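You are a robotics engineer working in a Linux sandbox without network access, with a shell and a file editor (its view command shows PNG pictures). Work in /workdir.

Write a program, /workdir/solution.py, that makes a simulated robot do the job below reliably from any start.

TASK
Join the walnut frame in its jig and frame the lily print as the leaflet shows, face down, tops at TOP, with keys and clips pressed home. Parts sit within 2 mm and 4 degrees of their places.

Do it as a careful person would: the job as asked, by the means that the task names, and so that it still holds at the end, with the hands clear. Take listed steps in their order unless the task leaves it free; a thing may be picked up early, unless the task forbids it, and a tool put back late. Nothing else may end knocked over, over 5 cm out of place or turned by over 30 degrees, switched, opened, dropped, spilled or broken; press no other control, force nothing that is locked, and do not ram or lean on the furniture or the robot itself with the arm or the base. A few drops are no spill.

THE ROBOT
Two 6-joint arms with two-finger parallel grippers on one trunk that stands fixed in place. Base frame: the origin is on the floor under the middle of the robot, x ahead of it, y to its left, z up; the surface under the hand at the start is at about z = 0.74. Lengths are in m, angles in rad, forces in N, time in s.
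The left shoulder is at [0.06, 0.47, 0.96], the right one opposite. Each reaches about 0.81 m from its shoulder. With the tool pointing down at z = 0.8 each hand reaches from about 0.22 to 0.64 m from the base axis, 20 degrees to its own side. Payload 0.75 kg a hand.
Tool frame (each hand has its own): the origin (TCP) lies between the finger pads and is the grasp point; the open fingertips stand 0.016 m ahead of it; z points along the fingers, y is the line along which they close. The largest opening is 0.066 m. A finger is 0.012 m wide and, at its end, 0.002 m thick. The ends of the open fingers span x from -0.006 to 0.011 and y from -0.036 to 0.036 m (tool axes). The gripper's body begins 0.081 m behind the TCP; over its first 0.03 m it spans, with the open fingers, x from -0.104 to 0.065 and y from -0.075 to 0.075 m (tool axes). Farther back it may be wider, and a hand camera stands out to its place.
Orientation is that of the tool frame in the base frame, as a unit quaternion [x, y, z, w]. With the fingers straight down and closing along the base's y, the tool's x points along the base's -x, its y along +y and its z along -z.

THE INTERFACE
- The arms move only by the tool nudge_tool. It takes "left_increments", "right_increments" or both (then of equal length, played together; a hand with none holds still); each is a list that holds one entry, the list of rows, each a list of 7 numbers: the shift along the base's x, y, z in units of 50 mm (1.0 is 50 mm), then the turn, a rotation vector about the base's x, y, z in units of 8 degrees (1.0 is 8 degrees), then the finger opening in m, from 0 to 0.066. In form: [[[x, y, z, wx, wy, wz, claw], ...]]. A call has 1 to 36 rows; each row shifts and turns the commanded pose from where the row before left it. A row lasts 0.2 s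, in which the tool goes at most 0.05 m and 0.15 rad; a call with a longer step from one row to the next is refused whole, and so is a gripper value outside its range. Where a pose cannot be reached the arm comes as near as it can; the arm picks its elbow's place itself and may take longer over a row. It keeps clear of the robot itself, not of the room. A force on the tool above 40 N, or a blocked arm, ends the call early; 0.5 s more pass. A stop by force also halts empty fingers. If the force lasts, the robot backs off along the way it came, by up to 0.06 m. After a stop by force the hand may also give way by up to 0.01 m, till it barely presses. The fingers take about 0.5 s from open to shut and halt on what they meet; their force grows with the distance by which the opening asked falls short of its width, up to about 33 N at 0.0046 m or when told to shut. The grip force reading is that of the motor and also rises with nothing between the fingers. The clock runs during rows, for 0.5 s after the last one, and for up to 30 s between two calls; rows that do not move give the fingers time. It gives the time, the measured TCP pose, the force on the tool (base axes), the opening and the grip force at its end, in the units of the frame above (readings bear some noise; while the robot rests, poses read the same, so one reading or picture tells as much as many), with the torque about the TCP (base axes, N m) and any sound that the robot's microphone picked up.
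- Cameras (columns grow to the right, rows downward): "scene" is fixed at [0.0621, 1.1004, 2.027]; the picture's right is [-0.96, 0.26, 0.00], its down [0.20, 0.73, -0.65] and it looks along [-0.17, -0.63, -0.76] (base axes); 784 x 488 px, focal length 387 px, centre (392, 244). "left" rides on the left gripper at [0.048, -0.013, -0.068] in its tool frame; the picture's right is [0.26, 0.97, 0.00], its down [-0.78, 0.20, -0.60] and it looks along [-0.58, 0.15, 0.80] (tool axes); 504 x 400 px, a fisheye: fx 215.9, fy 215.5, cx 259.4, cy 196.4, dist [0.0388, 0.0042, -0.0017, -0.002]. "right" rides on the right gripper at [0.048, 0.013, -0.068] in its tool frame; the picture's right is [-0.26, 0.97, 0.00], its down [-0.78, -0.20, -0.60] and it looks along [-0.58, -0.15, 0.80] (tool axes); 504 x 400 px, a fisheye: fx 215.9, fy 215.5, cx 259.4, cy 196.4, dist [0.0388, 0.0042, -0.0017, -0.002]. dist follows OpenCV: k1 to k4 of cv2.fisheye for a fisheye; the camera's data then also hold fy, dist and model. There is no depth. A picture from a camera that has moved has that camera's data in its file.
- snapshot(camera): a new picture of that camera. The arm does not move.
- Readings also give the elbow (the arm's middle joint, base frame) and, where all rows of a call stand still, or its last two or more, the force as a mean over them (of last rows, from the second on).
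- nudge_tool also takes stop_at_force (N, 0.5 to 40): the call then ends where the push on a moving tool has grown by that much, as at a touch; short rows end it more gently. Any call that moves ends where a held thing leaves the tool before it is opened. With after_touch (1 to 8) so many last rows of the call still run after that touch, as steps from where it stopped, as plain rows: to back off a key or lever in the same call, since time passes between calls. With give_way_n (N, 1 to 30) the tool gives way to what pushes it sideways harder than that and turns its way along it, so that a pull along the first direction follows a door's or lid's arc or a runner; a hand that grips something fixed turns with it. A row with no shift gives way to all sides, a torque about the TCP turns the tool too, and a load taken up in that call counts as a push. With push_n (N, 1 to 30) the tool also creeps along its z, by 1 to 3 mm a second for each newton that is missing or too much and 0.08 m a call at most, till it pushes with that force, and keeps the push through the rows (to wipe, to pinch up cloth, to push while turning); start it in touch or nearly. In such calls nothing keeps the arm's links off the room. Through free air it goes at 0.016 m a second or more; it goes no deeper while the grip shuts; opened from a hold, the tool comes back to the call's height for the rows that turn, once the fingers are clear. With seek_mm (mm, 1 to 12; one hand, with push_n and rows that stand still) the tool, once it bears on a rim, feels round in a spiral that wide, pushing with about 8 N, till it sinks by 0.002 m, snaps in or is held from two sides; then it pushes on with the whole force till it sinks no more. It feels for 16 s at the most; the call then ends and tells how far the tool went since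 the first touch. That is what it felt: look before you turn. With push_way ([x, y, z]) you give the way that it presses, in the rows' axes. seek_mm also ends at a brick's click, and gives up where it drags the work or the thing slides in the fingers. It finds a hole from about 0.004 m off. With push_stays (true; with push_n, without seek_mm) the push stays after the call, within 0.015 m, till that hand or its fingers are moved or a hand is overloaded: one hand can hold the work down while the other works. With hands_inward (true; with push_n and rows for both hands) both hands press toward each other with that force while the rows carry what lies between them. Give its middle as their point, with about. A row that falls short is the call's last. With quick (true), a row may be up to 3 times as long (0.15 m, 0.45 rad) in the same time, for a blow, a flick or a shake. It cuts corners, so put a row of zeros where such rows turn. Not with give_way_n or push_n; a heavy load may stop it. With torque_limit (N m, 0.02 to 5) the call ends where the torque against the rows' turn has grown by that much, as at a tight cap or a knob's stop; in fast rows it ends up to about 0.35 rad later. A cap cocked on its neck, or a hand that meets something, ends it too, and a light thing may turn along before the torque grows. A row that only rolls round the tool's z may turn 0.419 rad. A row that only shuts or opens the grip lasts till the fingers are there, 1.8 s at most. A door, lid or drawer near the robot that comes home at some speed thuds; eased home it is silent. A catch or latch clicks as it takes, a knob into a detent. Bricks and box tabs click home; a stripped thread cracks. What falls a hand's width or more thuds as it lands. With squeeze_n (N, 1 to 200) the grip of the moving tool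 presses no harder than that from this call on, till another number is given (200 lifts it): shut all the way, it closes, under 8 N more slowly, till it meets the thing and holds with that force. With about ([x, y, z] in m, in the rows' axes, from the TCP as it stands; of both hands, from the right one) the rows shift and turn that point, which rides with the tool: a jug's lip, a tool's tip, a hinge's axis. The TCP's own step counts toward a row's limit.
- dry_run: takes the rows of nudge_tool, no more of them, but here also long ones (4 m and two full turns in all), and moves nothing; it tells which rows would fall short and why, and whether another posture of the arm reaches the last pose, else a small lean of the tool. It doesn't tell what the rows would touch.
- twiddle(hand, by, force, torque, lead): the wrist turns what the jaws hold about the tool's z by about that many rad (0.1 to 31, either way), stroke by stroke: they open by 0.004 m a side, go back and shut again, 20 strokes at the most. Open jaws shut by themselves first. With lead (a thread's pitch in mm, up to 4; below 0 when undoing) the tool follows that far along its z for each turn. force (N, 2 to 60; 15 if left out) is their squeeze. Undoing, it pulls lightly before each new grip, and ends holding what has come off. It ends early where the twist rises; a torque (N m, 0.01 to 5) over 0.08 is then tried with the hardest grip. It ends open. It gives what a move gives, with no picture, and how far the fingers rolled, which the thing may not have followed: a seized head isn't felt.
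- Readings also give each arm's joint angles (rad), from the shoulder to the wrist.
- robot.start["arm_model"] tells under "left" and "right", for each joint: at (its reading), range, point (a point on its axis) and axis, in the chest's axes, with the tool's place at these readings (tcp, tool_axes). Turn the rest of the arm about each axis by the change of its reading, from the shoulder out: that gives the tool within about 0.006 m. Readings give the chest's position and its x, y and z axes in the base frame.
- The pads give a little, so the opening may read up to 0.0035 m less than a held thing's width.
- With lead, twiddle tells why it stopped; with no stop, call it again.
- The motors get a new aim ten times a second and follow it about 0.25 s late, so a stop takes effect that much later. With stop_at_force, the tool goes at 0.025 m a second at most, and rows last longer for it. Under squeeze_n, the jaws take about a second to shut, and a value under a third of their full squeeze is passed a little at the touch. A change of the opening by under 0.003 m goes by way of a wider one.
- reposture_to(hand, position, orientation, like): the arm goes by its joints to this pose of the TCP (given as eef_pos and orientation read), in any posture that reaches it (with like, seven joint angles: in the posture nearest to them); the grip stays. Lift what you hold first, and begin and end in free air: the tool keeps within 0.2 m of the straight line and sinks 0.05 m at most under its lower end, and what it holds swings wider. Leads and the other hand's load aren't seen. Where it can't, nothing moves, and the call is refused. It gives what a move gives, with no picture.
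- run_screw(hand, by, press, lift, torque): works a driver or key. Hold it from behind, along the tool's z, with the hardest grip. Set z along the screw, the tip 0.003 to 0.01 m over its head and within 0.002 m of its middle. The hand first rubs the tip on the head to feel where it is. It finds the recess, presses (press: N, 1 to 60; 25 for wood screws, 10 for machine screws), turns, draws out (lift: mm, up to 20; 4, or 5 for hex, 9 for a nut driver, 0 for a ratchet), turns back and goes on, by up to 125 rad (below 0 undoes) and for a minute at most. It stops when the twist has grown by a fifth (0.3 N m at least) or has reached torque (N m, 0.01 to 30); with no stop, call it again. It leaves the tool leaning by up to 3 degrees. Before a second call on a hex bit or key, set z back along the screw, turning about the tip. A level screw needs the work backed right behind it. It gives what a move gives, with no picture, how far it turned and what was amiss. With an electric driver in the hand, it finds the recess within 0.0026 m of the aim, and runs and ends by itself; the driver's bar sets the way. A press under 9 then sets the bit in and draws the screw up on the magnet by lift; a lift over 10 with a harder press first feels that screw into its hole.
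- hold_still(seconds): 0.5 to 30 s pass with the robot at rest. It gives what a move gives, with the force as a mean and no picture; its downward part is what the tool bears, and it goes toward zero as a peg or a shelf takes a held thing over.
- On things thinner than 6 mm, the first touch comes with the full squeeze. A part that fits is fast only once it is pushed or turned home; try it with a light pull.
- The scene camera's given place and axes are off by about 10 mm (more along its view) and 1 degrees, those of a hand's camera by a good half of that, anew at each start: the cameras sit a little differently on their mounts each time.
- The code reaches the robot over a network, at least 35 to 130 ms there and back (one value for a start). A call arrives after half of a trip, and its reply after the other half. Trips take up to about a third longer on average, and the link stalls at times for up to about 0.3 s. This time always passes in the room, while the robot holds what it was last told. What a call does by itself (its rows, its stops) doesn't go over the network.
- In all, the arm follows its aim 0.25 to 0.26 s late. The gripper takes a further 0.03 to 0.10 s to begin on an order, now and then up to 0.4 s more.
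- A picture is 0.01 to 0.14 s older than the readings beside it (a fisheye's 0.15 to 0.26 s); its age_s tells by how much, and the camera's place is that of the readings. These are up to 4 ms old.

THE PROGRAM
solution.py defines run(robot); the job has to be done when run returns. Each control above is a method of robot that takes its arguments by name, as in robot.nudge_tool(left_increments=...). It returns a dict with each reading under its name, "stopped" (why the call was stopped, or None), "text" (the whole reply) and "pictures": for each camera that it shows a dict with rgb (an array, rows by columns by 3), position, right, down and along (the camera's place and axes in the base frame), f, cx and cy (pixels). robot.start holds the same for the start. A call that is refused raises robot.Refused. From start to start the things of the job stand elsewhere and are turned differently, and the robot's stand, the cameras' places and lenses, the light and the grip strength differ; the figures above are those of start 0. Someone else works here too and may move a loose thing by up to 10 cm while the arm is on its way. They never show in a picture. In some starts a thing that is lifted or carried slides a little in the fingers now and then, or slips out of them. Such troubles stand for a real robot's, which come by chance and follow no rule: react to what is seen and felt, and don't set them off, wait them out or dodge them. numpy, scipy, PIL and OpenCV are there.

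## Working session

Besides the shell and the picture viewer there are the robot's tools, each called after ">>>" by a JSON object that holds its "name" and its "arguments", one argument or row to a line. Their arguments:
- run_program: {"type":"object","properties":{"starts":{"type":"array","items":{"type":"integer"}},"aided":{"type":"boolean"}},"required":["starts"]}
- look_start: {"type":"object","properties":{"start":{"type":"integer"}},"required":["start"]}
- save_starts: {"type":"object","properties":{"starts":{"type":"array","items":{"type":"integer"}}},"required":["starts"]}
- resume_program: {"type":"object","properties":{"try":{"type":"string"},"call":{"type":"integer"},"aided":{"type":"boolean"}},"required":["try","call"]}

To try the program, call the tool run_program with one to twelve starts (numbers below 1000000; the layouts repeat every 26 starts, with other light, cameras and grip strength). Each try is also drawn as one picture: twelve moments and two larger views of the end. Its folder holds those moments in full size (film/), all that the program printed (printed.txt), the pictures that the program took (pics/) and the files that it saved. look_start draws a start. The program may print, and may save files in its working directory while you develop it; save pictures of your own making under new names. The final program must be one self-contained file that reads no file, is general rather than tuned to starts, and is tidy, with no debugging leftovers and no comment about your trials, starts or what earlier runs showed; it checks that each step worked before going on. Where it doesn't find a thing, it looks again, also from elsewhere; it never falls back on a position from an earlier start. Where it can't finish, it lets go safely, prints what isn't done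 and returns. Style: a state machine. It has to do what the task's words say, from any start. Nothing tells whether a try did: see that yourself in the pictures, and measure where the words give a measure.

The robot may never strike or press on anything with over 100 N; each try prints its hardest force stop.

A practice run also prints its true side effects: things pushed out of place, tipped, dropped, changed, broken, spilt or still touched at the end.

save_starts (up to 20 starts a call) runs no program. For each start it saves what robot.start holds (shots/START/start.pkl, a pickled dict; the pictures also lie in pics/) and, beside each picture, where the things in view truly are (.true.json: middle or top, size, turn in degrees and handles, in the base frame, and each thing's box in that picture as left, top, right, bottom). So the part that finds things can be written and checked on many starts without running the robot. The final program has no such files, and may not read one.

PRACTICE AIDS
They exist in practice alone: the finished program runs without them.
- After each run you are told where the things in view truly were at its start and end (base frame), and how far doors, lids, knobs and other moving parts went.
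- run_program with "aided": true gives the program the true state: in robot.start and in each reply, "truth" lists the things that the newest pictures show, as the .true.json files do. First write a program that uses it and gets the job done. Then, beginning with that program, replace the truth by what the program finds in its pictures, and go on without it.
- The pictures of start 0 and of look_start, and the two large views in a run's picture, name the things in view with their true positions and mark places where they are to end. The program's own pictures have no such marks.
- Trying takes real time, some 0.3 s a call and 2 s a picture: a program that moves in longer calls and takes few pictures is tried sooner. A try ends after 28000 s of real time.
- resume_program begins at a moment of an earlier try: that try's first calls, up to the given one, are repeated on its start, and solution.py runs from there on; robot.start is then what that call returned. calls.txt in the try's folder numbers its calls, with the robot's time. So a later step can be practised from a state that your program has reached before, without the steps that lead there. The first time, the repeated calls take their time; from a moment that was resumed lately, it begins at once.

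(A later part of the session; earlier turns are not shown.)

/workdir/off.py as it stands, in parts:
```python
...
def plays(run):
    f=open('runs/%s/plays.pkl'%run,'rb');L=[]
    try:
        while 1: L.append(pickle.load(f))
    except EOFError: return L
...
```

```bash
cd /workdir && grep -n "push 4[56][0-9]" runs/033_start22/res.txt; grep -n "push 3[89][0-9]" runs/033_start22/res.txt; cat t61.py; python3 t61.py 033
```

```text
280:push 450 [0.6 0.3 1.3|0.1 -0.1 0.2] 2.3 [-4.9 -5.9  3.5]
281:push 451 [0.5 0.3 1.3|0.1 -0.1 0.2] 3.0 [-0.3 -1.   4.9]
282:push 452 [0.5 0.3 1.3|0.1 -0.1 0.2] 3.7 [0.3 0.  3.8]
287:push 461 [0.6 -0.3 20.6|-0.2 -0.1 0.0] 0.0 [-12.2 -14.1   3.9]
288:push 462 [-0.6 -0.4 14.2|0.2 0.2 -0.2] 0.0 [2.2 2.8 3.4]
289:push 463 [1.3 1.6 13.3|0.4 -0.2 -0.1] 0.0 [-11.9 -15.5   6.4]
290:push 464 [2.4 1.8 12.5|0.5 -0.6 -0.2] 2.3 [8.8 9.9 6.2]
291:push 465 [2.5 1.7 12.4|0.9 -0.4 -0.2] 4.6 [0.8 0.8 8.6]
292:push 466 [2.4 1.6 12.4|0.7 -0.5 -0.2] 7.3 [-3.8 -5.4 11.3]
293:push 467 [2.4 1.7 12.3|0.7 -0.6 -0.1] 10.0 [ 3.   1.8 13. ]
294:push 468 [2.4 1.7 12.3|0.8 -0.4 -0.1] 12.7 [-5.  -6.5 15.8]
295:push 469 [2.4 1.7 12.2|0.7 -0.4 -0.1] 15.5 [ 1.2 -0.7 16.6]
238:push 384 [-0.4 -0.6 -0.8|-0.1 -0.0 0.1] 0.0 [4.8 4.3 3. ]
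243:push 393 [-2.1 -0.8 19.3|-0.3 0.6 0.1] 0.0 [-11.7  -7.6   1. ]
244:push 394 [-0.9 0.3 13.7|0.0 0.2 0.1] 0.0 [2.5 1.7 4.5]
245:push 395 [-0.4 0.6 12.3|0.1 0.0 0.1] 0.0 [-3.5 -2.2  7.9]
import re,glob,numpy as np
for d in sorted(glob.glob('runs/02[89]_*')+glob.glob('runs/03*_*')):
    L=open(d+'/log.txt').read().split('\n')
    for i,l in enumerate(L):
        m=re.search(r'PLAN CLIP \((\S+) (\S+) (\S+) y(\S+) t(\S+)\) (\w+) cost (\S+) w (\S+) lean (\d+)>(\d+) seat (.*) \S+s$',l)
        if not m: continue
        if float(m[5])<30 and int(m[10])<30: continue
        ev=[]
        for k in L[i+1:]:
            if 'PLAN' in k or 'CHECKPOINT' in k:
                break
            if 'feel' in k: ev.append('feel'+k.split('feel')[1][:9])
            if 'SETBACK' in k: ev.append('!'+k.split("['")[1].split("'")[0])
            if 'track_load CLIP' in k and '[0.0 0.0 0.0|' not in k: ev.append('tl'+k.split('|')[1][:-1])
            n=re.search(r'     \((\S+) (\S+) (\S+) y(\S+) t(\S+)\)',k)
            if n: ev.append('(%s %s t%s)'%(n[1],n[2],n[5]))
        print(d[5:],l.split()[0],'t',m[5],m[6][0],m[7],m[8],m[9]+'>'+m[10],m[11],*ev[:5])
029_start13 1253 t 98.4 l 5.73 13/19 44>56 (384.7 -78.9 787.1 y72.6 t17.0) tl-2.1 -6.4 2.0 (385.6 -77.7 t16.9)
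029_start13 1546 t 97.9 l 5.98 31/37 19>17 (431.1 -33.3 786.0 y-167.3 t100.0) tl5.5 1.2 -0.1 (431.1 -32.1 t100.1)
029_start13 1586 t 100.1 r 6.96 13/29 46>56 (422.2 -63.5 787.1 y-92.3 t17.0) tl-0.6 -13.9 -4.3 (422.1 -61.7 t17.9)
031_start1 1434 t 98.6 l 7.51 13/23 41>60 (467.3 -27.3 787.1 y177.6 t17.0) tl-2.1 -0.1 -0.7 (467.2 -28.1 t16.6)
031_start11 1633 t 109.4 l 6.04 2/8 24>14 (417.9 -42.2 786.0 y88.0 t100.0) !track_load !track_load !track_load !track_load (419.3 -41.1 t99.5)
031_start11 1693 t 99.5 r 6.22 13/19 42>60 (413.0 -60.2 787.1 y-77.0 t17.0) tl3.0 -12.3 -4.0 (414.3 -60.9 t16.4)
031_start12 1075 t 99.7 l 7.51 2/6 24>22 (423.3 -93.5 786.0 y73.6 t100.0) tl2.0 -0.7 0.4 (423.1 -94.3 t98.6)
031_start12 1128 t 98.6 r 4.9 13/19 49>52 (425.4 -111.5 787.1 y-106.4 t17.0) tl-3.2 -10.9 -3.5 (423.6 -111.8 t16.0)
031_start12 1234 t 2.8 l 3.88 7/17 18>35 (425.3 -92.2 787.1 y103.7 t17.0) tl-3.3 -0.8 0.0 (425.7 -92.5 t16.5)
031_start12 1360 t 99.2 r 6.13 13/19 41>60 (430.0 -120.3 787.1 y178.6 t17.0) (374.7 54.4 t99.4)
031_start12 1378 t 99.4 r 6.15 13/23 41>60 (430.0 -120.3 787.1 y178.6 t17.0) tl26.1 -0.7 7.8 (431.7 -119.3 t17.9)
031_start18 1074 t 98.1 l 5.36 13/23 48>52 (409.4 -69.4 787.1 y14.2 t17.0) !track_load tl-14.5 0.2 0.0 feel True 4 [ !play !track_load
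031_start18 1156 t 45.5 l 1.99 7/23 22>24 11 tl0.0 0.5 -0.0 feel False 18 tl-0.0 -0.1 -0.0 feel False 18 tl0.0 1.1 -0.0
031_start2 1282 t 100.2 l 8.17 2/6 14>14 (453.7 -20.5 786.0 y-91.7 t100.0) !track_load !track_load !track_load !track_load !study
031_start2 1372 t 99.6 r 5.18 13/17 46>56 (458.8 -61.8 787.1 y-166.7 t17.0) !track_load !track_load tl2.1 -9.0 2.8 (466.6 -67.2 t98.6)
031_start2 1436 t 98.6 r 4.61 31/37 2>1 (440.7 -98.8 786.0 y13.3 t100.0) tl-0.6 -0.2 0.0
031_start24 1290 t 179.3 l 6.04 31/47 26>53 (436.7 22.3 786.0 y-1.4 t100.0) !track_load !track_load !track_load !track_load (472.5 258.1 t47.6)
031_start24 1344 t 47.6 l 5.27 13/17 8>56 (448.0 -42.4 787.1 y-121.4 t17.0) !pick (471.7 309.5 t2.7)
031_start24 1525 t 111.8 r 6.11 2/8 22>14 (435.7 -50.3 786.0 y-1.6 t100.0) !track_load !track_load !track_load !track_load (469.3 259.9 t49.8)
031_start24 1594 t 49.8 l 4.86 13/29 8>52 (448.5 25.8 787.1 y-106.6 t17.0) tl-5.5 -18.5 -5.8 (439.6 28.0 t98.1)
031_start24 1648 t 98.1 l 5.69 13/23 44>56 (409.8 -25.2 787.1 y88.4 t17.0) (439.7 24.1 t107.4)
031_start24 1669 t 107.4 r 5.83 2/8 20>14 (412.3 -8.2 786.0 y-91.6 t100.0) tl1.7 -0.1 0.3 (415.1 -5.4 t99.9)
031_start24 1719 t 99.9 r 5.38 13/19 46>56 (418.5 -14.5 787.1 y-166.6 t17.0) tl13.2 3.1 4.2 (419.9 -11.5 t10.1)
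031_start24 1835 t 100.0 r 8.36 13/17 60>42 13 !pick (435.9 -46.8 t98.3)
031_start24 1861 t 98.3 r 8.89 13/17 56>42 13 tl-0.3 0.0 0.0 feel True 3 [
031_start3 1127 t 100.3 l 5.73 31/41 17>17 (410.1 -33.8 786.0 y14.2 t100.0) tl-0.7 -0.2 0.2 (412.6 -29.7 t98.0)
031_start3 1173 t 98.0 r 4.91 13/19 44>56 (426.7 -66.6 787.1 y-165.8 t17.0) tl11.1 2.8 3.5 (428.1 -67.2 t17.2)
031_start3 1451 t 98.7 l 8.59 13/17 49>52 (419.7 -43.0 787.1 y88.8 t17.0) (426.7 -25.1 t101.4)
031_start3 1470 t 101.4 l 8.75 13/17 51>52 (419.7 -43.0 787.1 y88.8 t17.0) tl-0.0 2.4 -0.7 (419.5 -42.1 t16.8)
031_start6 1631 t 40.0 r 1.76 13/29 23>18 14 tl0.1 -2.2 -0.2 feel True 6 [ (452.9 -105.0 t0.7)
031_start6 1870 t 76.9 l 5.49 13/19 60>30 11 (335.3 1.5 t97.4)
031_start6 1887 t 97.4 r 5.26 31/35 9>10 (462.8 -41.5 786.0 y-166.6 t100.0) tl3.7 0.9 0.0
033_start10 1186 t 98.7 l 6.22 2/8 11>14 (414.2 -37.1 786.0 y-2.4 t100.0) !track_load (413.5 -35.8 t98.5)
033_start10 1239 t 98.5 l 5.16 13/29 48>52 (394.6 -71.5 787.1 y162.6 t17.0) (413.6 -37.0 t101.1)
033_start10 1258 t 101.1 l 5.49 13/17 47>56 (427.4 -28.1 787.1 y-122.4 t17.0) tl-7.1 -11.2 -4.2 (425.9 -26.6 t16.2)
033_start10 1426 t 97.9 l 8.21 13/19 40>60 (416.8 -78.0 787.1 y72.6 t17.0) (429.5 -25.2 t102.2)
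033_start10 1445 t 102.2 l 8.59 13/23 52>52 (420.4 -43.4 787.1 y87.6 t17.0) tl-0.1 -4.6 1.4 (407.3 -41.6 t99.1)
033_start10 1493 t 99.1 l 6.71 13/19 49>52 (392.7 -70.9 787.1 y162.6 t17.0) (408.4 -42.7 t99.6)
033_start10 1514 t 99.6 l 6.77 13/19 50>52 (392.7 -70.9 787.1 y162.6 t17.0) tl-6.0 2.2 -1.9 (396.8 -58.5 t98.2)
033_start10 1578 t 98.2 l 8.18 13/17 49>52 (420.4 -43.4 787.1 y87.6 t17.0) (396.6 -59.5 t101.2)
033_start10 1596 t 101.2 l 7.92 13/23 43>60 (416.8 -78.0 787.1 y72.6 t17.0) tl-3.1 -9.7 3.3 (416.8 -77.3 t16.5)
033_start10 1823 t 30.2 r 4.67 13/29 54>24 13 tl-27.4 0.9 0.1 feel True 12  (515.8 -73.5 t1.5)
033_start14 1221 t 125.1 l 5.0 31/41 1>26 (459.1 -26.0 786.0 y-167.3 t100.0) tl-14.1 -3.2 -0.0 (458.9 -26.7 t99.2)
033_start14 1269 t 99.2 r 5.23 13/17 45>56 (450.3 -56.1 787.1 y-92.3 t17.0) tl-0.5 -13.3 -4.1 (450.1 -56.0 t17.0)
033_start14 1472 t 97.7 l 6.46 2/8 14>14 (460.4 -31.8 785.9 y177.9 t100.0) tl0.0 0.2 0.1 (460.3 -30.4 t98.6)
033_start14 1529 t 98.6 l 9.92 13/19 49>52 (451.8 -38.1 787.0 y87.9 t17.0) (460.6 -31.2 t103.3)
033_start14 1548 t 103.3 l 10.22 13/17 53>52 (451.8 -38.1 787.0 y87.9 t17.0) tl-0.0 -1.7 0.5 (443.5 -36.6 t97.4)
033_start14 1599 t 97.4 r 7.81 13/19 43>56 (451.1 -55.8 787.0 y-92.1 t17.0) tl-0.4 -11.3 -3.5 (439.7 -56.2 t104.9)
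033_start14 1644 t 104.9 r 8.41 13/29 47>60 (459.1 -67.0 787.0 y162.9 t17.0) tl13.1 -4.1 4.3 !hover tl-2.3 0.1 0.1 feel True 3 [ (545.5 -68.6 t1.9)
033_start15 1357 t 99.3 l 8.25 13/19 49>52 (417.8 -46.2 787.1 y88.5 t17.0) tl-0.3 -9.4 2.9 (430.3 -47.5 t97.5)
033_start15 1405 t 97.5 r 4.89 31/35 3>1 (407.9 -109.7 786.0 y28.5 t100.0) tl0.7 0.4 -0.2 (408.4 -111.6 t101.4)
033_start15 1445 t 101.4 r 6.86 13/19 44>60 (424.6 -109.9 787.1 y163.5 t17.0) tl19.6 -5.7 6.3 !hover tl17.0 -0.4 -0.1 feel False 17 tl-21.3 0.5 0.0
033_start17 1250 t 66.9 l 10.53 2/6 26>14 (444.2 -36.6 786.0 y89.0 t100.0) tl-1.4 0.0 -0.2 (445.3 -35.8 t98.6)
033_start17 1306 t 98.6 r 4.95 13/19 49>52 (444.1 -54.8 787.1 y-106.0 t17.0) tl-0.4 -0.6 -0.2 (433.1 -50.6 t99.2)
033_start17 1351 t 99.2 r 4.96 13/19 45>56 (450.1 -61.0 787.1 y-166.0 t17.0) tl11.4 2.7 3.6 (451.6 -61.8 t17.9)
033_start17 1477 t 97.5 l 9.93 2/6 8>10 (449.5 -28.9 786.0 y-165.9 t100.0) tl0.5 -1.9 0.3 (450.8 -28.8 t98.9)
033_start17 1525 t 98.9 l 8.69 13/19 41>60 (402.9 -71.8 787.1 y74.1 t17.0) (449.8 -28.2 t100.9)
033_start17 1542 t 100.9 l 8.69 13/29 43>60 (402.9 -71.8 787.1 y74.1 t17.0) tl-4.6 -16.5 5.1 (402.6 -71.3 t33.7)
033_start17 1597 t 33.7 r 4.65 13/23 50>18 13 tl-2.1 0.1 0.1 feel True 20  (535.9 -65.8 t0.8)
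033_start19 1274 t 97.6 l 9.1 31/35 19>17 (415.0 -87.0 785.9 y45.1 t100.0) tl1.5 1.5 0.0 (416.1 -87.3 t97.2)
033_start19 1345 t 97.2 r 5.93 13/19 39>60 (430.9 -119.6 787.0 y165.1 t17.0) tl1.2 -0.3 0.4 (431.0 -118.3 t17.8)
033_start22 1234 t 98.3 l 6.19 2/6 11>14 (438.3 -0.8 785.9 y-75.8 t100.0) !track_load (439.9 -0.5 t101.2)
033_start22 1281 t 101.2 r 5.38 13/17 47>56 (446.3 -42.4 787.0 y-165.8 t17.0) tl21.8 5.5 6.8 (445.4 -43.1 t17.8)
033_start22 1410 t 64.3 l 4.52 13/29 11>56 (406.8 -35.9 787.0 y-120.9 t17.0) tl-6.3 -10.6 -3.7 (403.0 -30.8 t57.8)
033_start22 1464 t 57.8 l 3.4 13/23 34>24 11 (402.9 -32.9 t58.7)
033_start22 1482 t 58.7 l 3.66 13/23 35>24 11 tl1.5 -0.0 0.2 feel True 3 [ (343.6 -44.0 t2.3)
033_start25 1216 t 45.3 l 3.22 7/23 9>19 (409.8 -3.8 787.0 y-62.4 t17.0) tl1.2 0.6 -0.0 (409.7 -2.8 t18.4)
033_start25 1345 t 98.0 l 6.13 2/6 11>14 (405.3 20.8 786.0 y-2.2 t100.0) !play (459.3 285.5 t98.9)
033_start25 1373 t 98.9 l 7.8 2/6 11>14 (405.3 20.8 786.0 y-2.2 t100.0) !play (460.0 284.6 t98.9)
033_start25 1556 t 98.7 l 6.56 2/6 12>14 (405.3 20.8 786.0 y-2.2 t100.0) !grip (462.3 314.7 t98.3)
033_start25 1597 t 98.3 l 4.82 31/37 2>1 (415.5 14.0 786.0 y87.8 t100.0) tl0.1 1.0 0.1 (418.1 13.8 t99.2)
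033_start25 1644 t 99.2 l 8.98 13/17 49>52 (383.4 -17.5 787.1 y132.8 t17.0) (418.0 13.1 t98.3)
033_start25 1665 t 98.3 l 8.88 13/19 48>52 (383.4 -17.5 787.1 y132.8 t17.0) tl3.6 -4.0 1.6 !hover tl-5.8 1.9 -1.8 (420.6 20.7 t17.5)
033_start4 1087 t 96.4 l 5.52 31/37 12>8 (410.5 -4.7 786.1 y16.2 t100.0) tl1.2 0.3 0.0 (411.3 -5.1 t98.7)
033_start4 1140 t 98.7 r 4.96 13/19 45>56 (428.3 -36.9 787.2 y-163.8 t17.0) tl4.0 1.2 1.2 (430.2 -36.6 t16.5)
033_start5 1286 t 38.3 l 4.78 13/29 8>39 (412.0 -65.5 787.1 y12.9 t17.0) tl0.8 0.2 -0.1 (414.7 -65.0 t24.0)
033_start5 1412 t 98.9 l 6.7 2/8 14>14 (458.2 -38.3 786.0 y87.7 t100.0) tl0.2 -0.0 -0.0 (459.1 -37.7 t99.9)
033_start5 1464 t 99.9 r 7.72 13/19 42>60 (455.4 -56.1 787.1 y-92.3 t17.0) tl-0.6 -14.5 -4.5 (455.4 -53.8 t17.9)
033_start7 1572 t 48.6 l 7.95 13/29 5>52 (441.9 -36.3 787.1 y89.0 t17.0) tl0.3 15.8 -4.8 !hover tl0.1 0.2 -0.2 (443.3 -19.0 t99.3)
033_start7 1632 t 99.3 r 7.66 13/19 41>60 (449.2 -100.0 787.1 y164.0 t17.0) tl-0.0 -0.0 0.0 (447.8 -107.5 t98.8)
033_start7 1679 t 98.8 r 10.67 13/23 57>45 (447.1 -91.6 787.1 y-136.0 t17.0) (454.8 -97.8 t99.8)
033_start7 1722 t 99.8 r 7.69 13/19 42>60 (441.6 -54.0 787.1 y-91.0 t17.0) tl0.3 16.5 5.0 !hover (436.1 -67.6 t100.2)
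033_start7 1772 t 100.2 r 5.85 2/6 10>14 (443.3 -71.1 786.0 y89.0 t100.0) !track_load (443.7 -69.7 t99.5)
033_start7 1818 t 99.5 r 7.38 13/19 42>60 (404.3 -53.7 787.1 y-76.0 t17.0) tl-4.0 15.9 5.0 !hover (437.1 -70.0 t99.7)
033_start7 1873 t 99.7 r 7.49 13/19 42>60 (441.6 -54.0 787.1 y-91.0 t17.0) (454.7 -52.7 t98.5)
033_start7 1923 t 98.5 r 4.62 31/37 2>1 (440.5 -106.3 786.0 y74.0 t100.0) tl-0.1 -0.4 -0.1
033_start8 1142 t 97.9 l 5.85 13/19 44>56 (427.8 -40.0 787.2 y12.3 t17.0) tl-1.7 -0.2 0.6 (428.0 -27.1 t97.9)
033_start8 1189 t 97.9 l 5.27 13/29 48>52 (407.9 -74.1 787.2 y162.3 t17.0) (427.0 -29.7 t101.0)
033_start8 1209 t 101.0 l 5.6 13/19 47>56 (441.0 -30.9 787.2 y-122.7 t17.0) tl-9.3 -14.4 -5.2 (442.4 -28.7 t16.3)
033_start8 1422 t 64.7 l 4.93 13/29 15>52 (407.1 -75.4 787.1 y162.0 t17.0) tl-13.4 4.3 -4.2 (409.4 -70.8 t12.4)
033_start9 1021 t 46.8 l 1.82 7/23 19>30 12 tl-1.8 0.0 -0.0 feel True 4 [ (426.0 23.9 t2.3)
033_start9 1264 t 45.6 l 4.79 7/23 10>19 (419.8 -26.3 787.1 y-77.0 t17.0) tl-1.4 -0.3 -0.1 (419.2 -26.0 t16.6)
```

```bash
cd /workdir && awk '/CHECKPOINT 14/{p=1} p' runs/033_start25/log.txt | grep -v "track_jig\|track_socket" | head -64 | cut -c1-330; sed -n 1,40p sf.py
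```

```text
1329 c723 v154 CHECKPOINT 14 723
1345 c730 v157   f153 small CLIP 0.61 442 [-6.1 4.5 -2.0|-90.0 43.9 -34.3]
1345 c730 v157     (458.6 285.7 755.7 y-49.6 t98.0) 0.82
1345 c730 v157 PLAN CLIP (458.6 285.7 755.7 y-49.6 t98.0) left cost 6.13 w 2/6 lean 11>14 seat (405.3 20.8 786.0 y-2.2 t100.0) 0.8s
1351 c733 v158   f154 <lambda> CLIP 0.51 150 [-0.6 -0.6 0.2|-0.1 -0.1 1.2]
1351 c733 v158   f155 <lambda> CLIP 0.51 150 [-0.6 -0.6 0.2|-0.1 -0.1 1.2]
1360 c739 v158 TEXT stopped in row 3 (left hand): the force on the tool passed its limit at 40 N (the readings are from after the stop); the commanded pose is now the measured one stopped in row 3 (left hand): the force on the tool passed its limit at 40 N (the readings are from after the stop); the commanded pose is now the mea
1360 c739 v158 SETBACK the left arm was stopped on its way ['play', '_pl', 'jog']
1373 c748 v161   f156 small CLIP 0.67 450 [-5.8 5.3 0.9|-90.7 44.6 -33.9]
1373 c748 v161     (459.3 285.5 756.0 y-49.7 t98.9) 0.8
1373 c748 v161 PLAN CLIP (459.3 285.5 756.0 y-49.7 t98.9) left cost 7.8 w 2/6 lean 11>14 seat (405.3 20.8 786.0 y-2.2 t100.0) 0.9s
1379 c751 v162   f157 <lambda> CLIP 0.5 145 [-0.4 -0.7 0.3|0.0 -0.3 1.5]
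1379 c751 v162   f158 <lambda> CLIP 0.5 145 [-0.4 -0.7 0.3|0.0 -0.3 1.5]
1390 c759 v162 TEXT stopped in row 3 (left hand): the force on the tool passed its limit at 40 N (the readings are from after the stop); the commanded pose is now the measured one stopped in row 3 (left hand): the force on the tool passed its limit at 40 N (the readings are from after the stop); the commanded pose is now the mea
1390 c759 v162 SETBACK the left arm was stopped on its way ['play', '_pl', 'jog']
1407 c768 v165   f159 small CLIP 0.64 461 [-5.9 4.7 0.8|-90.9 44.1 -34.4]
1407 c768 v165     (460.0 284.6 756.5 y-49.7 t98.9) 0.77
1407 c768 v165 NOPLAN CLIP (460.0 284.6 756.5 y-49.7 t98.9)
1407 c768 v165 CHECKPOINT n1 768
1407 c768 v165 SETBACK there is no way to take hold of a part ['fetch', 'pick', 'run']
1425 c776 v168   f160 small CLIP 0.54 441 [-4.6 5.2 -2.5|-90.9 43.7 -36.5]
1425 c776 v168     (462.4 284.7 753.3 y-50.6 t98.4) 0.79
1425 c776 v168 NOPLAN CLIP (462.4 284.7 753.3 y-50.6 t98.4)
1425 c776 v168 CHECKPOINT n2 776
1425 c776 v168 SETBACK there is no way to take hold of a part ['fetch', 'pick', 'run']
1438 c784 v171 FOUND CLIP [[465, 283, 759]]
1449 c790 v174   f161 small CLIP 0.63 455 [-4.2 1.9 -2.9|-90.4 44.8 -33.7]
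1449 c790 v174     (460.7 284.7 756.2 y-49.8 t98.8) 0.77
1449 c790 v174 NOPLAN CLIP (460.7 284.7 756.2 y-49.8 t98.8)
1449 c790 v174 CHECKPOINT n3 790
1462 c797 v174   touch 2.1
1468 c801 v174 SETBACK there is no way to take hold of a part ['fetch', 'pick', 'run']
1485 c809 v177   f162 small CLIP 0.64 450 [-7.2 8.8 1.8|-89.5 45.3 -35.9]
1485 c809 v177     (460.5 302.4 757.2 y-51.5 t98.0) 0.84
1485 c809 v177 NOPLAN CLIP (460.5 302.4 757.2 y-51.5 t98.0)
1485 c809 v177 CHECKPOINT n4 809
1485 c809 v177 SETBACK there is no way to take hold of a part ['fetch', 'pick', 'run']
1497 c817 v180   f163 small CLIP 0.65 450 [-6.9 5.3 -0.4|-89.8 45.7 -36.3]
1497 c817 v180     (460.4 302.4 756.1 y-52.0 t98.4) 0.8
1497 c817 v180 NOPLAN CLIP (460.4 302.4 756.1 y-52.0 t98.4)
1497 c817 v180 CHECKPOINT n5 817
1497 c817 v180 SETBACK there is no way to take hold of a part ['fetch', 'pick', 'run']
1510 c825 v183 FOUND CLIP [[464, 302, 759]]
1522 c831 v186   f164 small CLIP 0.62 465 [-3.2 -1.1 -3.2|-89.6 45.4 -36.8]
1522 c831 v186     (460.6 301.4 756.1 y-52.1 t98.0) 0.77
1522 c831 v186 NOPLAN CLIP (460.6 301.4 756.1 y-52.1 t98.0)
1522 c831 v186 CHECKPOINT n6 831
1535 c838 v186   touch 2.04
1541 c842 v186 SETBACK there is no way to take hold of a part ['fetch', 'pick', 'run']
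1556 c850 v189   f165 small CLIP 0.61 441 [-7.0 6.4 -0.9|-89.3 48.3 -38.9]
1556 c850 v189     (460.3 316.4 754.7 y-55.2 t98.7) 0.77
1556 c850 v189 PLAN CLIP (460.3 316.4 754.7 y-55.2 t98.7) left cost 6.56 w 2/6 lean 12>14 seat (405.3 20.8 786.0 y-2.2 t100.0) 1.6s
1565 c853 v190   f166 <lambda> CLIP 0.52 142 [-1.4 -1.0 0.4|0.0 -0.3 1.6]
1565 c853 v190   f167 <lambda> CLIP 0.53 138 [-1.4 -1.0 0.3|0.0 -0.4 1.5]
1579 c863 v190   settle 7 [ 4.3  2.6 11.1]
1580 c864 v190   grip 0.3
1583 c866 v190 SETBACK the fingers did not close on a part as expected ['grip', 'fetch', 'pick']
1597 c875 v193   f168 small CLIP 0.71 434 [-3.3 4.9 1.9|-80.6 65.4 -54.1]
1597 c875 v193     (462.3 314.7 756.3 y-76.4 t98.3) 0.82
1597 c875 v193 PLAN CLIP (462.3 314.7 756.3 y-76.4 t98.3) left cost 4.82 w 31/37 lean 2>1 seat (415.5 14.0 786.0 y87.8 t100.0) 2.9s
1604 c878 v194   f169 <lambda> CLIP 0.69 146 [-0.4 0.1 0.1|-0.3 0.0 -0.2]
1610 c882 v194   grip 29.6
1620 c886 v195   f170 track_load CLIP 0.9 0 [-0.4 -0.1 0.7|0.1 1.0 0.1]
1644 c897 v198   f171 small CLIP 0.68 459 [3.6 -8.1 -2.1|-79.0 -73.4 66.0]
from off import *
# usage: sf.py run scale cols fit[+fit]... (v12 = bare view; suffix z = zoom)
def fits(run):
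    f=open(glob.glob(f'runs/{run}')[0]+'/fits.pkl','rb');L=[]
    while 1:
        try: L.append(pickle.load(f))
        except Exception: return L
if __name__=='__main__':
    run=sys.argv[1];L=load(run);F=fits(run);sc=float(sys.argv[2]);ims=[];size=(int(504*sc),int(400*sc))
    for a in sys.argv[4:]:
        if '_' in a: run=a;L=load(run);F=fits(run);continue
        z=1+a.count('z');a=a.replace('z','')
        if a[0]=='v': v=view(L[int(a[1:])]);ims.append(draw(v,[],sc*z,size,apply(v.tool,TIP),text=a) if z>1 else draw(v,[],sc,text=a)[:size[1],:size[0]]);continue
        fs=[F[int(i)] for i in a.split('+')];v=view(L[fs[0]['views'][-1]]);B=[(globals()[f['shape']] if f['shape'] else SOCKETS[KEY if f['pose'][2,3]<.776 else CLIP],f['pose']) for f in fs]
        ims.append(draw(v,B,sc*z,size if z>1 else None,text=a)[:size[1],:size[0]])
    grid(ims,int(sys.argv[3]))
```

```bash
cd /workdir && python3 sf.py 033_start25 1 3 154zz 157zz 166zz v157zz 033_start7 135zz 163zz && python3 - <<'E'
from off import *
PL=plays('033_start25')
for p in PL:
    if 733<=p['c']<=740 or 752<=p['c']<=760 or 854<=p['c']<=863: print(p['c'],p['who'],p['F'],p['M'],((p['q']-p['aims'][-1])*1e3).round())
E
```

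```text
734 ['follow', '_f'] [-0.2, 1.4, -3.2] [-0.09, -0.07, 0.05] [-1. 18.  9. -4.  3.  8.]
735 ['jog', 'settle'] [-2.5, 1.0, -2.2] [0.03, -0.09, 0.0] [-0. 18.  8. -4.  3.  3.]
736 ['jog', 'settle'] [-2.7, 1.1, -2.2] [-0.14, -0.32, 0.08] [-1. 17. 11. -1. -2. -2.]
737 ['follow', '_f'] [-10.4, 7.0, 23.0] [0.23, 0.37, -0.1] [ -8. -13.   8.  -6.  22.   5.]
738 ['jog', 'settle'] [-13.1, 7.4, 20.8] [0.05, -0.35, 0.02] [-10. -12.   7.  -1.  20.  -1.]
739 ['jog', 'settle'] [-3.1, 1.1, 4.4] [0.03, -0.28, 0.02] [-13. -18.   4.   0.  32.  -6.]
752 ['follow', '_f'] [-1.5, -0.1, -2.8] [-0.14, -0.28, 0.08] [ 0. 20.  7. -6.  2.  2.]
753 ['jog', 'settle'] [5.6, -2.1, -1.7] [0.12, 0.27, -0.12] [ 0. 20.  6.  1.  1. -7.]
754 ['follow', '_f'] [-10.5, 7.1, 22.5] [0.08, 0.37, -0.02] [ -9. -11.   5.  -6.  22.   6.]
755 ['jog', 'settle'] [-3.8, 5.4, 19.8] [0.27, 0.4, -0.09] [ -9. -11.   7.  -3.  17.  -1.]
756 ['jog', 'settle'] [-9.4, 6.5, 24.8] [0.07, 0.12, 0.03] [-12. -15.   2.  -5.  22.   7.]
757 ['jog', 'settle'] [-5.1, 4.5, 23.5] [0.07, 0.28, 0.02] [-15. -13.  -3.  -6.  25.   4.]
758 ['jog', 'settle'] [-4.4, 5.8, 23.6] [0.11, 0.4, -0.04] [-16. -14.  -1.  -7.  23.   7.]
759 ['jog', 'settle'] [-4.0, 2.5, 3.7] [0.04, -0.34, 0.04] [-17. -15.   0.  -7.  25.   8.]
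854 ['follow', '_f'] [6.1, -2.0, -1.4] [0.0, 0.31, -0.06] [ 0. 22. -0. -4.  4.  4.]
855 ['jog', 'settle'] [2.1, -0.8, -0.9] [0.02, 0.07, -0.03] [-0. 18.  7.  1. -1. -3.]
856 ['follow', '_f'] [-16.5, 6.2, 16.9] [0.03, -0.33, 0.07] [-10.  -6.   5.  -1.  17.  -2.]
857 ['jog', 'settle'] [-12.7, 5.8, 17.8] [-0.08, -0.37, 0.13] [-10.  -6.   5.  -2.  17.  -2.]
858 ['jog', 'settle'] [-12.3, 6.8, 22.1] [-0.03, -0.36, 0.09] [-12. -11.   1.  -5.  23.   1.]
859 ['jog', 'settle'] [-3.9, 5.3, 21.6] [0.03, 0.15, 0.04] [-15.  -9.  -1.  -5.  23.   2.]
860 ['jog', 'settle'] [-5.3, 6.0, 20.1] [0.03, -0.18, 0.07] [-16. -10.  -2.  -8.  19.   4.]
861 ['jog', 'settle'] [-8.5, 6.1, 21.5] [0.03, -0.3, 0.1] [-17. -10.  -1.  -8.  17.   3.]
862 ['jog', 'settle'] [-9.0, 5.5, 21.7] [0.01, -0.35, 0.07] [-16. -10.   0.  -8.  15.   3.]
863 ['jog', 'settle'] [-6.8, 4.8, 18.8] [-0.01, -0.34, 0.1] [-16. -10.   0.  -8.  15.   3.]
```

View /workdir/v/a.png

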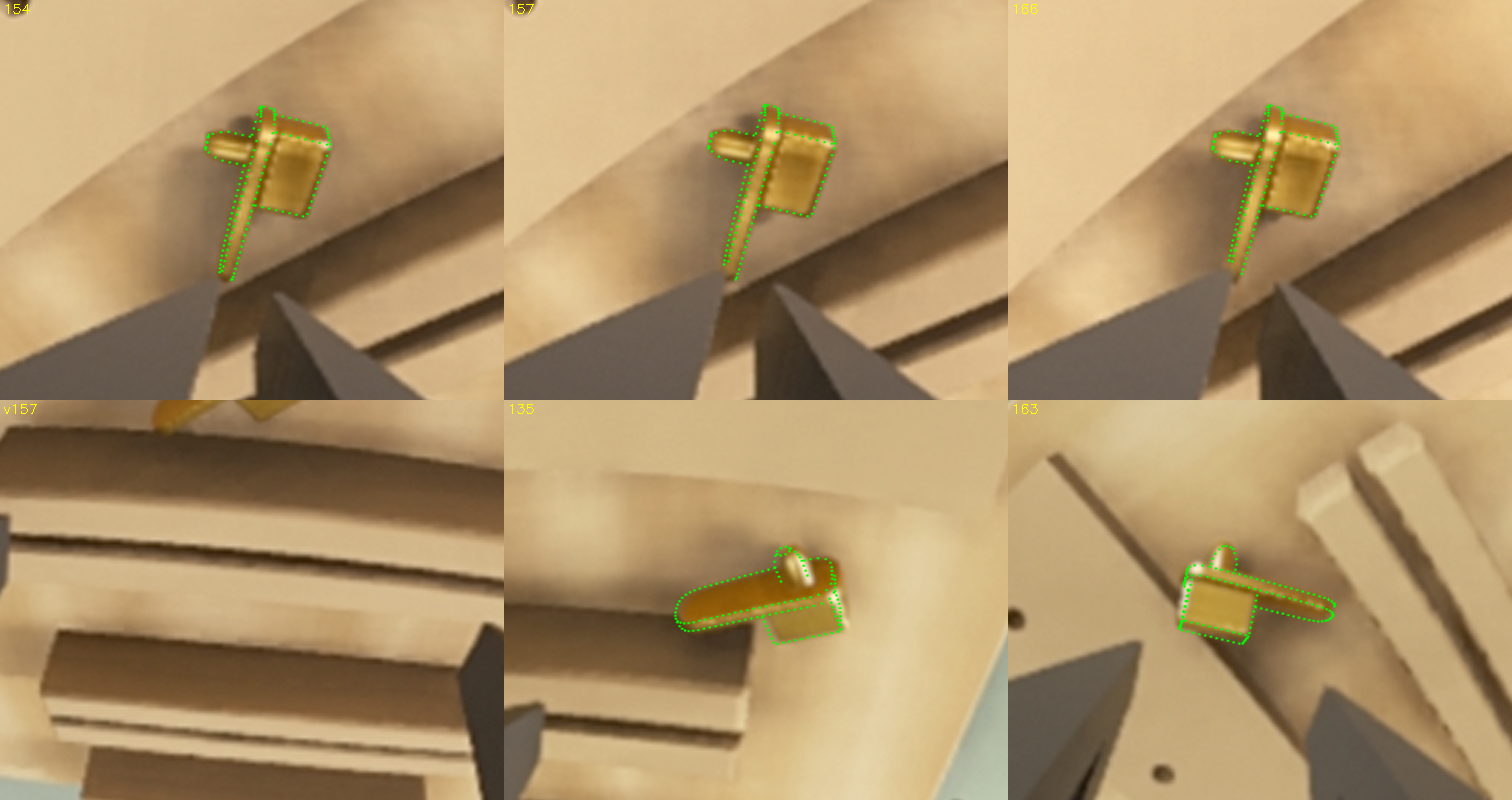

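```bash
cd /workdir && w(){ awk -v a=$2 -v b=$3 '$1>=a && $1<=b' runs/033_start$1/log.txt | cut -c1-160; echo; }; w 5 165 190; w 5 1520 1660 | grep -v track_jig; w 15 0 62; w 17 800 815; w 17 1215 1251;w 17 1445 1478; w 15 710 745; w 4 325 350
```

```text
 167 c87 v31   settle 7 [ 1.5 -0.8  2.9]
 167 c88 v32   misfit [0.4 1.0 2.2|0.3 1.8 0.7]
 182 c98 v33   f49 track_jig JIG 0.5 15 [9.7 -0.8 -0.0|0.0 0.0 -2.2]
 182 c98 v33   f50 track_jig JIG 0.2 14 [0.0 1.8 0.0|-0.0 0.0 0.4]
 182 c98 v33 SETBACK the jig is not where it was ['track_jig', 'hover', 'lower_rail']
 186 c102 v34   f51 track_jig JIG 0.55 13 [9.5 -1.2 -0.0|-0.0 0.0 -2.2]
 188 c104 v35   f52 track_jig JIG 0.61 16 [0.0 0.1 0.0|-0.0 0.0 0.4]

1524 c829 v166   grip 7.1
1537 c834 v167 SETBACK a part is not in the fingers as it should be ['track_load', '_tl2', 'hover']
1537 c834 v167   f160 track_load CLIP 0.3 0 [0.0 0.0 0.0|0.0 0.0 0.0]
1541 c838 v168 SETBACK a part is not in the fingers as it should be ['track_load', '_tl2', 'hover']
1541 c838 v168   f161 track_load CLIP 0.39 0 [0.0 0.0 0.0|0.0 0.0 0.0]
1546 c842 v169   f162 track_load CLIP 0.44 0 [0.0 0.0 0.0|-0.0 -0.0 0.0]
1566 c852 v172   f163 small CLIP 0.67 430 [8.9 0.2 -1.1|-27.5 1.2 174.8]
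1566 c852 v172     (464.4 -64.7 786.1 y177.0 t17.9) 0.75
1566 c852 v172 PLAN CLIP (464.4 -64.7 786.1 y177.0 t17.9) right cost 2.92 w 7/23 lean 42>24 seat 13 0.4s
1573 c855 v173   f164 <lambda> CLIP 0.57 144 [0.2 -0.3 0.4|-0.4 0.0 -0.7]
1579 c859 v173   grip 6.9
1584 c862 v174 SETBACK a part is not in the fingers as it should be ['track_load', '_tl2', 'hover']
1584 c862 v174   f165 track_load CLIP 0.15 0 [0.0 0.0 0.0|0.0 0.0 0.0]
1588 c866 v175 SETBACK a part is not in the fingers as it should be ['track_load', '_tl2', 'hover']
1588 c866 v175   f166 track_load CLIP 0.08 0 [0.0 0.0 0.0|0.0 0.0 0.0]
1592 c870 v176 SETBACK a part is not in the fingers as it should be ['track_load', '_tl2', 'hover']
1592 c870 v176   f167 track_load CLIP 0.04 0 [0.0 0.0 0.0|0.0 0.0 0.0]
1612 c879 v179   f168 small CLIP 0.67 428 [8.8 -0.1 -0.7|-26.3 4.0 174.7]
1612 c879 v179     (463.9 -67.0 785.5 y177.0 t17.3) 0.78
1612 c879 v179 PLAN CLIP (463.9 -67.0 785.5 y177.0 t17.3) right cost 2.9 w 7/23 lean 41>24 seat 13 0.4s
1621 c882 v180   f169 <lambda> CLIP 0.64 145 [-0.2 0.1 -0.0|-0.2 0.0 -2.2]
1627 c886 v180   grip 7.3
1632 c889 v181   f170 track_load CLIP 0.51 0 [1.4 -0.1 -3.2|0.0 0.0 0.0]
1632 c889 v181   f172 track_socket None 0.32 24 [-0.3 0.6 0.0|0.0 -0.0 -0.0]
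1641 c895 v181   feel True 4 [0.4 0.5 3.4|-0.0 -0.0 0.1]
1644 c898 v181 TEXT None heard: snap

  60 c31 v13 SETBACK the jig is not to be seen ['calibrate', 'calibrate', 'run']

 800 c462 v105   grip 17.0
 806 c466 v106   f114 track_load KEY 0.94 0 [0.8 0.5 -3.3|0.3 -0.3 0.0]
 806 c466 v106   f115 track_jig FRAME 0.39 175 [6.6 3.2 0.1|0.0 -0.0 0.4]
 806 c466 v106   f116 track_jig FRAME 0.17 139 [-4.3 0.5 -0.0|0.0 0.0 -2.0]
 806 c466 v106 SETBACK the jig is not where it was ['track_jig', 'hover', 'plug']
 810 c470 v107   f117 track_load KEY 0.92 0 [-0.2 -0.2 0.2|0.1 -0.1 -0.0]
 810 c470 v107   f118 track_jig FRAME 0.76 169 [2.4 1.0 0.1|0.0 -0.0 0.1]
 810 c470 v107   f119 track_socket None 0.81 64 [0.1 0.1 -0.0|0.0 0.0 -0.0]

1215 c695 v143 CHECKPOINT 13 695
1229 c701 v146 SETBACK a part is not where it was ['study', 'fetch', 'pick']
1239 c709 v149 FOUND CLIP [[477, 292, 760], [492, 289, 755]]
1250 c715 v152   f151 small CLIP 0.66 447 [8.8 1.1 -5.1|-37.2 70.3 -104.7]
1250 c715 v152     (485.3 293.1 755.0 y-121.9 t66.9) 0.71
1250 c715 v152 PLAN CLIP (485.3 293.1 755.0 y-121.9 t66.9) left cost 10.53 w 2/6 lean 26>14 seat (444.2 -36.6 786.0 y89.0 t100.0) 0.6s

1456 c820 v175 SETBACK a part is not where it was ['study', 'fetch', 'pick']
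1466 c828 v178 FOUND CLIP [[392, 289, 756]]
1477 c834 v181   f168 small CLIP 0.68 467 [3.4 4.1 -1.9|81.3 -64.1 -56.9]
1477 c834 v181     (395.8 292.8 754.4 y-77.0 t97.5) 0.76
1477 c834 v181 PLAN CLIP (395.8 292.8 754.4 y-77.0 t97.5) left cost 9.93 w 2/6 lean 8>10 seat (449.5 -28.9 786.0 y-165.9 t100.0) 0.5s

 723 c413 v101 SETBACK a part is not where it was ['study', 'fetch', 'pick']
 733 c421 v104 FOUND KEY [[378, 211, 762]]
 744 c427 v107   f116 small KEY 0.77 325 [0.3 -0.0 -2.7|0.9 0.2 -170.8]
 744 c427 v107     (378.6 211.0 758.8 y-170.8 t0.6) 0.87
 744 c427 v107 PLAN KEY (378.6 211.0 758.8 y-170.8 t0.6) left cost 5.91 w 18/28 lean 18>18 seat (418.6 -37.6 771.2 y14.0 t0.0) 4.5s

 325 c183 v54   f65 track_jig JIG 0.7 145 [-1.3 0.1 -0.1|-0.0 0.0 0.2]
 325 c183 v54   f66 check_rail RAIL 0.87 359 [0.2 -0.9 -0.0|0.0 0.0 0.2]
 326 c184 v54 CHECKPOINT 3 184
 333 c188 v56   f67 study RAIL 0.37 575 [-2.2 4.8 7.0|12.9 -47.8 172.8]
 333 c188 v56 SETBACK a part is not where it was ['study', 'fetch', 'pick']
 342 c196 v59 FOUND RAIL [[614, -504, 749]]
```

```bash
cd /workdir && python3 sf.py 033_start5 1 4 160z 165z 166z 170z 033_start17 115 116 v146 v175 033_start15 v10 v11 v12 v13
```

```text
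(no output)
```

View /workdir/v/a.png

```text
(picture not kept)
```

```bash
cd /workdir && sed -n 1,175p src/c_vision.py
```

```text
# ------------------------------------------------------------------ vision

class Lens:
    """A hand camera's fisheye."""

    def __init__(self, picture):
        self.focal = np.array([picture["f"], picture["fy"]])
        self.centre = np.array([picture["cx"], picture["cy"]])
        self.terms = np.r_[np.array(picture["dist"])[::-1], 1.0]
        rows, columns = picture["rgb"].shape[:2]
        self.grid = np.stack(np.meshgrid(np.arange(columns), np.arange(rows)), axis=-1)
        self.field = (np.linalg.norm(self.grid - self.centre, axis=-1) < 0.48 * columns).astype(np.float32)
        self.field[:3] = self.field[-3:] = self.field[:, :3] = self.field[:, -3:] = 0

    def project(self, points):
        radius = np.hypot(points[..., 0], points[..., 1]) + 1e-12
        theta = np.arctan2(radius, points[..., 2])
        bent = theta * np.polyval(self.terms, np.minimum(theta, 1.45) ** 2)
        return points[..., :2] * (bent / radius)[..., None] * self.focal + self.centre

    def rays(self, pixels):
        plane = (np.asarray(pixels, float) - self.centre) / self.focal
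        theta = bent = np.linalg.norm(plane, axis=-1, keepdims=True) + 1e-12
        for _ in range(5):
            theta = bent / np.polyval(self.terms, theta ** 2)
        return np.concatenate([plane * np.sin(theta) / bent, np.cos(theta)], axis=-1)


def sample(image, pixels, smooth=cv2.INTER_LINEAR):
    """The image's values at fractional pixels; zero outside it."""
    shape = pixels.shape[:-1] + image.shape[2:]
    if not pixels.size:
        return np.zeros(shape, np.float32)
    grid = pixels.reshape(len(pixels), -1, 2).astype(np.float32)
    return cv2.remap(image, grid, None, smooth).reshape(shape)


def blur(image, sigma):
    return cv2.GaussianBlur(image.astype(np.float32), (0, 0), sigma)


def grown(mask, pixels):
    return cv2.dilate(mask.astype(np.uint8), cv2.getStructuringElement(cv2.MORPH_ELLIPSE, (2 * pixels + 1,) * 2)) > 0


def find_edges(image, pixels, normals, reach, favour=None):
    """Offset along each normal to the best edge within reach, and its strength (0 for none)."""
    steps = np.arange(-reach - 1, reach + 1.01, 0.5)
    line = pixels[:, None] + steps[:, None] * normals[:, None]
    beside = (normals[:, ::-1] * (1, -1))[:, None]
    profile = sum(sample(image, line + side * beside, cv2.INTER_CUBIC) for side in (-1, 0, 1)) / 3
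    change = profile[:, 2:] - profile[:, :-2]
    strength = np.linalg.norm(change, axis=2) / 3 ** 0.5
    inner = strength[:, 1:-1]
    merit = inner * (inner > strength[:, :-2]) * (inner >= strength[:, 2:]) * np.exp(-(steps[2:-2] / reach) ** 2)
    if favour is not None:
        merit = merit * favour(line[:, 2:-2], change[:, 1:-1])
    rows, best = np.arange(len(pixels)), merit.argmax(axis=1)
    before, peak, after = (strength[rows, best + k] for k in range(3))
    offset = steps[best + 2] + np.clip(0.25 * (before - after) / np.minimum(before - 2 * peak + after, -1e-6), -1, 1)
    return offset, np.where((merit[rows, best] > 0) & (peak > 2), peak, 0)


class View:
    """One picture of a hand camera, with the arm's posture at that moment."""

    def __init__(self, rgb, arm):
        self.rgb, self.arm, self.lens = rgb, arm, arm.lens
        self.joints, self.width = arm.joints, arm.width
        self.image = blur(255 * (rgb / np.float32(255)) ** 0.75, 0.7)
        self.logs = np.log(blur(rgb, 0.7) + 4)
        self.locate()

    def locate(self):
        """Takes the camera's pose, and what the fingers cover, from the arm's calibration."""
        self.tool, self.tints = self.arm.tool_at(self.joints), {}
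        self.camera = self.tool @ self.arm.mount
        self.fingers = [(FINGERS[side], self.tool @ pose(Y * side * self.width / 2)) for side in (1, -1)]
        self.clear = self.lens.field * ~grown(self.cover(self.fingers), 2)

    def pixels(self, points):
        return self.lens.project(apply(inv(self.camera), points))

    def rays(self, pixels):
        return self.lens.rays(pixels) @ self.camera[:3, :3].T

    def on_level(self, pixels, height):
        rays = self.rays(pixels)
        return self.camera[:3, 3] + rays * (height - self.camera[2, 3]) / np.minimum(rays[..., 2:], -1e-3)

    def sees(self, points, hiders=()):
        seen = sample(self.lens.field, self.pixels(points)) > 0.99
        for other, at in [*self.fingers, *hiders]:
            seen[seen] = ~other.hides(apply(inv(at), self.camera[:3, 3]), apply(inv(at), points[seen]), 0.8 * MM)
        return seen

    def cover(self, bodies):
        """The pixels that the (shape, pose) pairs cover."""
        mask = np.zeros(self.rgb.shape[:2], np.uint8)
        for shape, T in bodies:
            for wire in shape.wires:
                outline = cv2.convexHull(np.round(self.pixels(apply(T, wire)) * 16).astype(np.int32))
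                cv2.fillConvexPoly(mask, outline, 1, shift=4)
        return mask > 0

    def colour(self, shape, T):
        shown = self.cover([(shape, T)]) & (self.clear > 0)
        return np.median(self.logs[shown], axis=0) if shown.any() else self.arm.cast

    def set_cast(self, cast):
        self.arm.cast, self.tints = np.float32(cast), {}

    def tint(self, name):
        """How much each pixel looks like the named material, from 0 to 1."""
        if name not in self.tints:
            logs = self.logs - self.arm.cast
            self.tints[name] = TINTS[name](logs[..., 0] - logs[..., 1], logs[..., 1] - logs[..., 2], logs[..., 0])
        return self.tints[name]

    def allow_glare(self, name, point):
        """Counts the white glare around a point as the named material."""
        sight = point - self.camera[:3, 3]
        near = self.rays(self.lens.grid) @ unit(sight) > np.cos(0.02 / norm(sight))
        self.tints[name] = np.maximum(self.tint(name), self.tint("glare") * near)

    def overlap(self, shape, T):
        """How well a small part's silhouette agrees with the patch of its tint, from 0 to 1."""
        cover = self.cover([(shape, T)])
        drawn, seen = cover * self.clear, self.tint(shape.tint) * grown(cover, 12) * self.clear
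        return float(np.minimum(drawn, seen).sum() / (np.maximum(drawn, seen).sum() + 10))

    def compare(self, earlier):
        """Gives the tint "new" to what was not in an earlier picture from the same place."""
        change = blur(self.logs - earlier.logs, 0.7)
        change -= np.median(change[self.clear > 0], axis=0)
        light = change.mean(axis=2)
        new = ramp(np.linalg.norm(change - light[..., None], axis=2) + 0.3 * np.maximum(light, -0.3 * light), 0.06, 0.16)
        self.tints["new"] = cv2.morphologyEx(new, cv2.MORPH_OPEN, np.ones((5, 5), np.uint8))

    def edge_points(self, shape, T, hiders=()):
        """The shape's edge points in view: indices, pixels, outward normals and outline flags."""
        index, outline = shape.edges_seen(apply(inv(T), self.camera[:3, 3]), T[2, 2] > 0.5)
        points = apply(T, shape.points[index])
        seen = self.sees(points, hiders)
        index, outline, points = index[seen], outline[seen], points[seen]
        pixels = self.pixels(points)
        normals = unit(self.pixels(points + 1e-4 * shape.tangents[index] @ T[:3, :3].T) - pixels)[:, ::-1] * (1, -1)
        outward = self.pixels(points + 1e-4 * shape.faces[index].sum(axis=1) @ T[:3, :3].T) - pixels
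        return index, pixels, normals * np.where((outward * normals).sum(axis=1) < 0, -1, 1)[:, None], outline

    def slopes(self, points, normals):
        """Pixels gained along each normal per metre of the point's shift along x, y and z."""
        pixels = self.pixels(points)
        return np.stack([((self.pixels(points + 1e-5 * axis) - pixels) * normals).sum(axis=1) / 1e-5
                         for axis in (X, Y, Z)], axis=1)


def ramp(values, none, full):
    return np.clip((values - none) / (full - none), 0, 1).astype(np.float32)


# From log(R / G), log(G / B) and log(R), each taken relative to the jig's pale wood.
TINTS = {
    "wood": lambda red, yellow, light: ramp(red, -0.17, -0.08),
    "bench": lambda red, yellow, light: ramp(red, -0.08, -0.17) * ramp(light, -1.3, -0.9),
    "walnut": lambda red, yellow, light: (ramp(red - 0.7 * yellow - 0.05 * light, 0.07, 0.15) * ramp(red, -0.12, -0.02)
                                          * ramp(red - yellow, 0.55, 0.4) * ramp(light, -2.2, -1.7)),
    "glare": lambda red, yellow, light: ramp(red, -0.04, -0.09) * ramp(light, 0.02, 0.07),
    "dark": lambda red, yellow, light: ramp(light, -0.5, -2.5),
    "red": lambda red, yellow, light: ramp(red - 0.8 * yellow, 0.3, 0.48) * ramp(light, -2.2, -1.7),
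    "brass": lambda red, yellow, light: (ramp(yellow - 1.3 * red, 0.1, 0.3) * ramp(yellow, 0, 0.15)
                                         * ramp(red, -0.25, -0.15) * ramp(light, -2.0, -1.4)),
}
```

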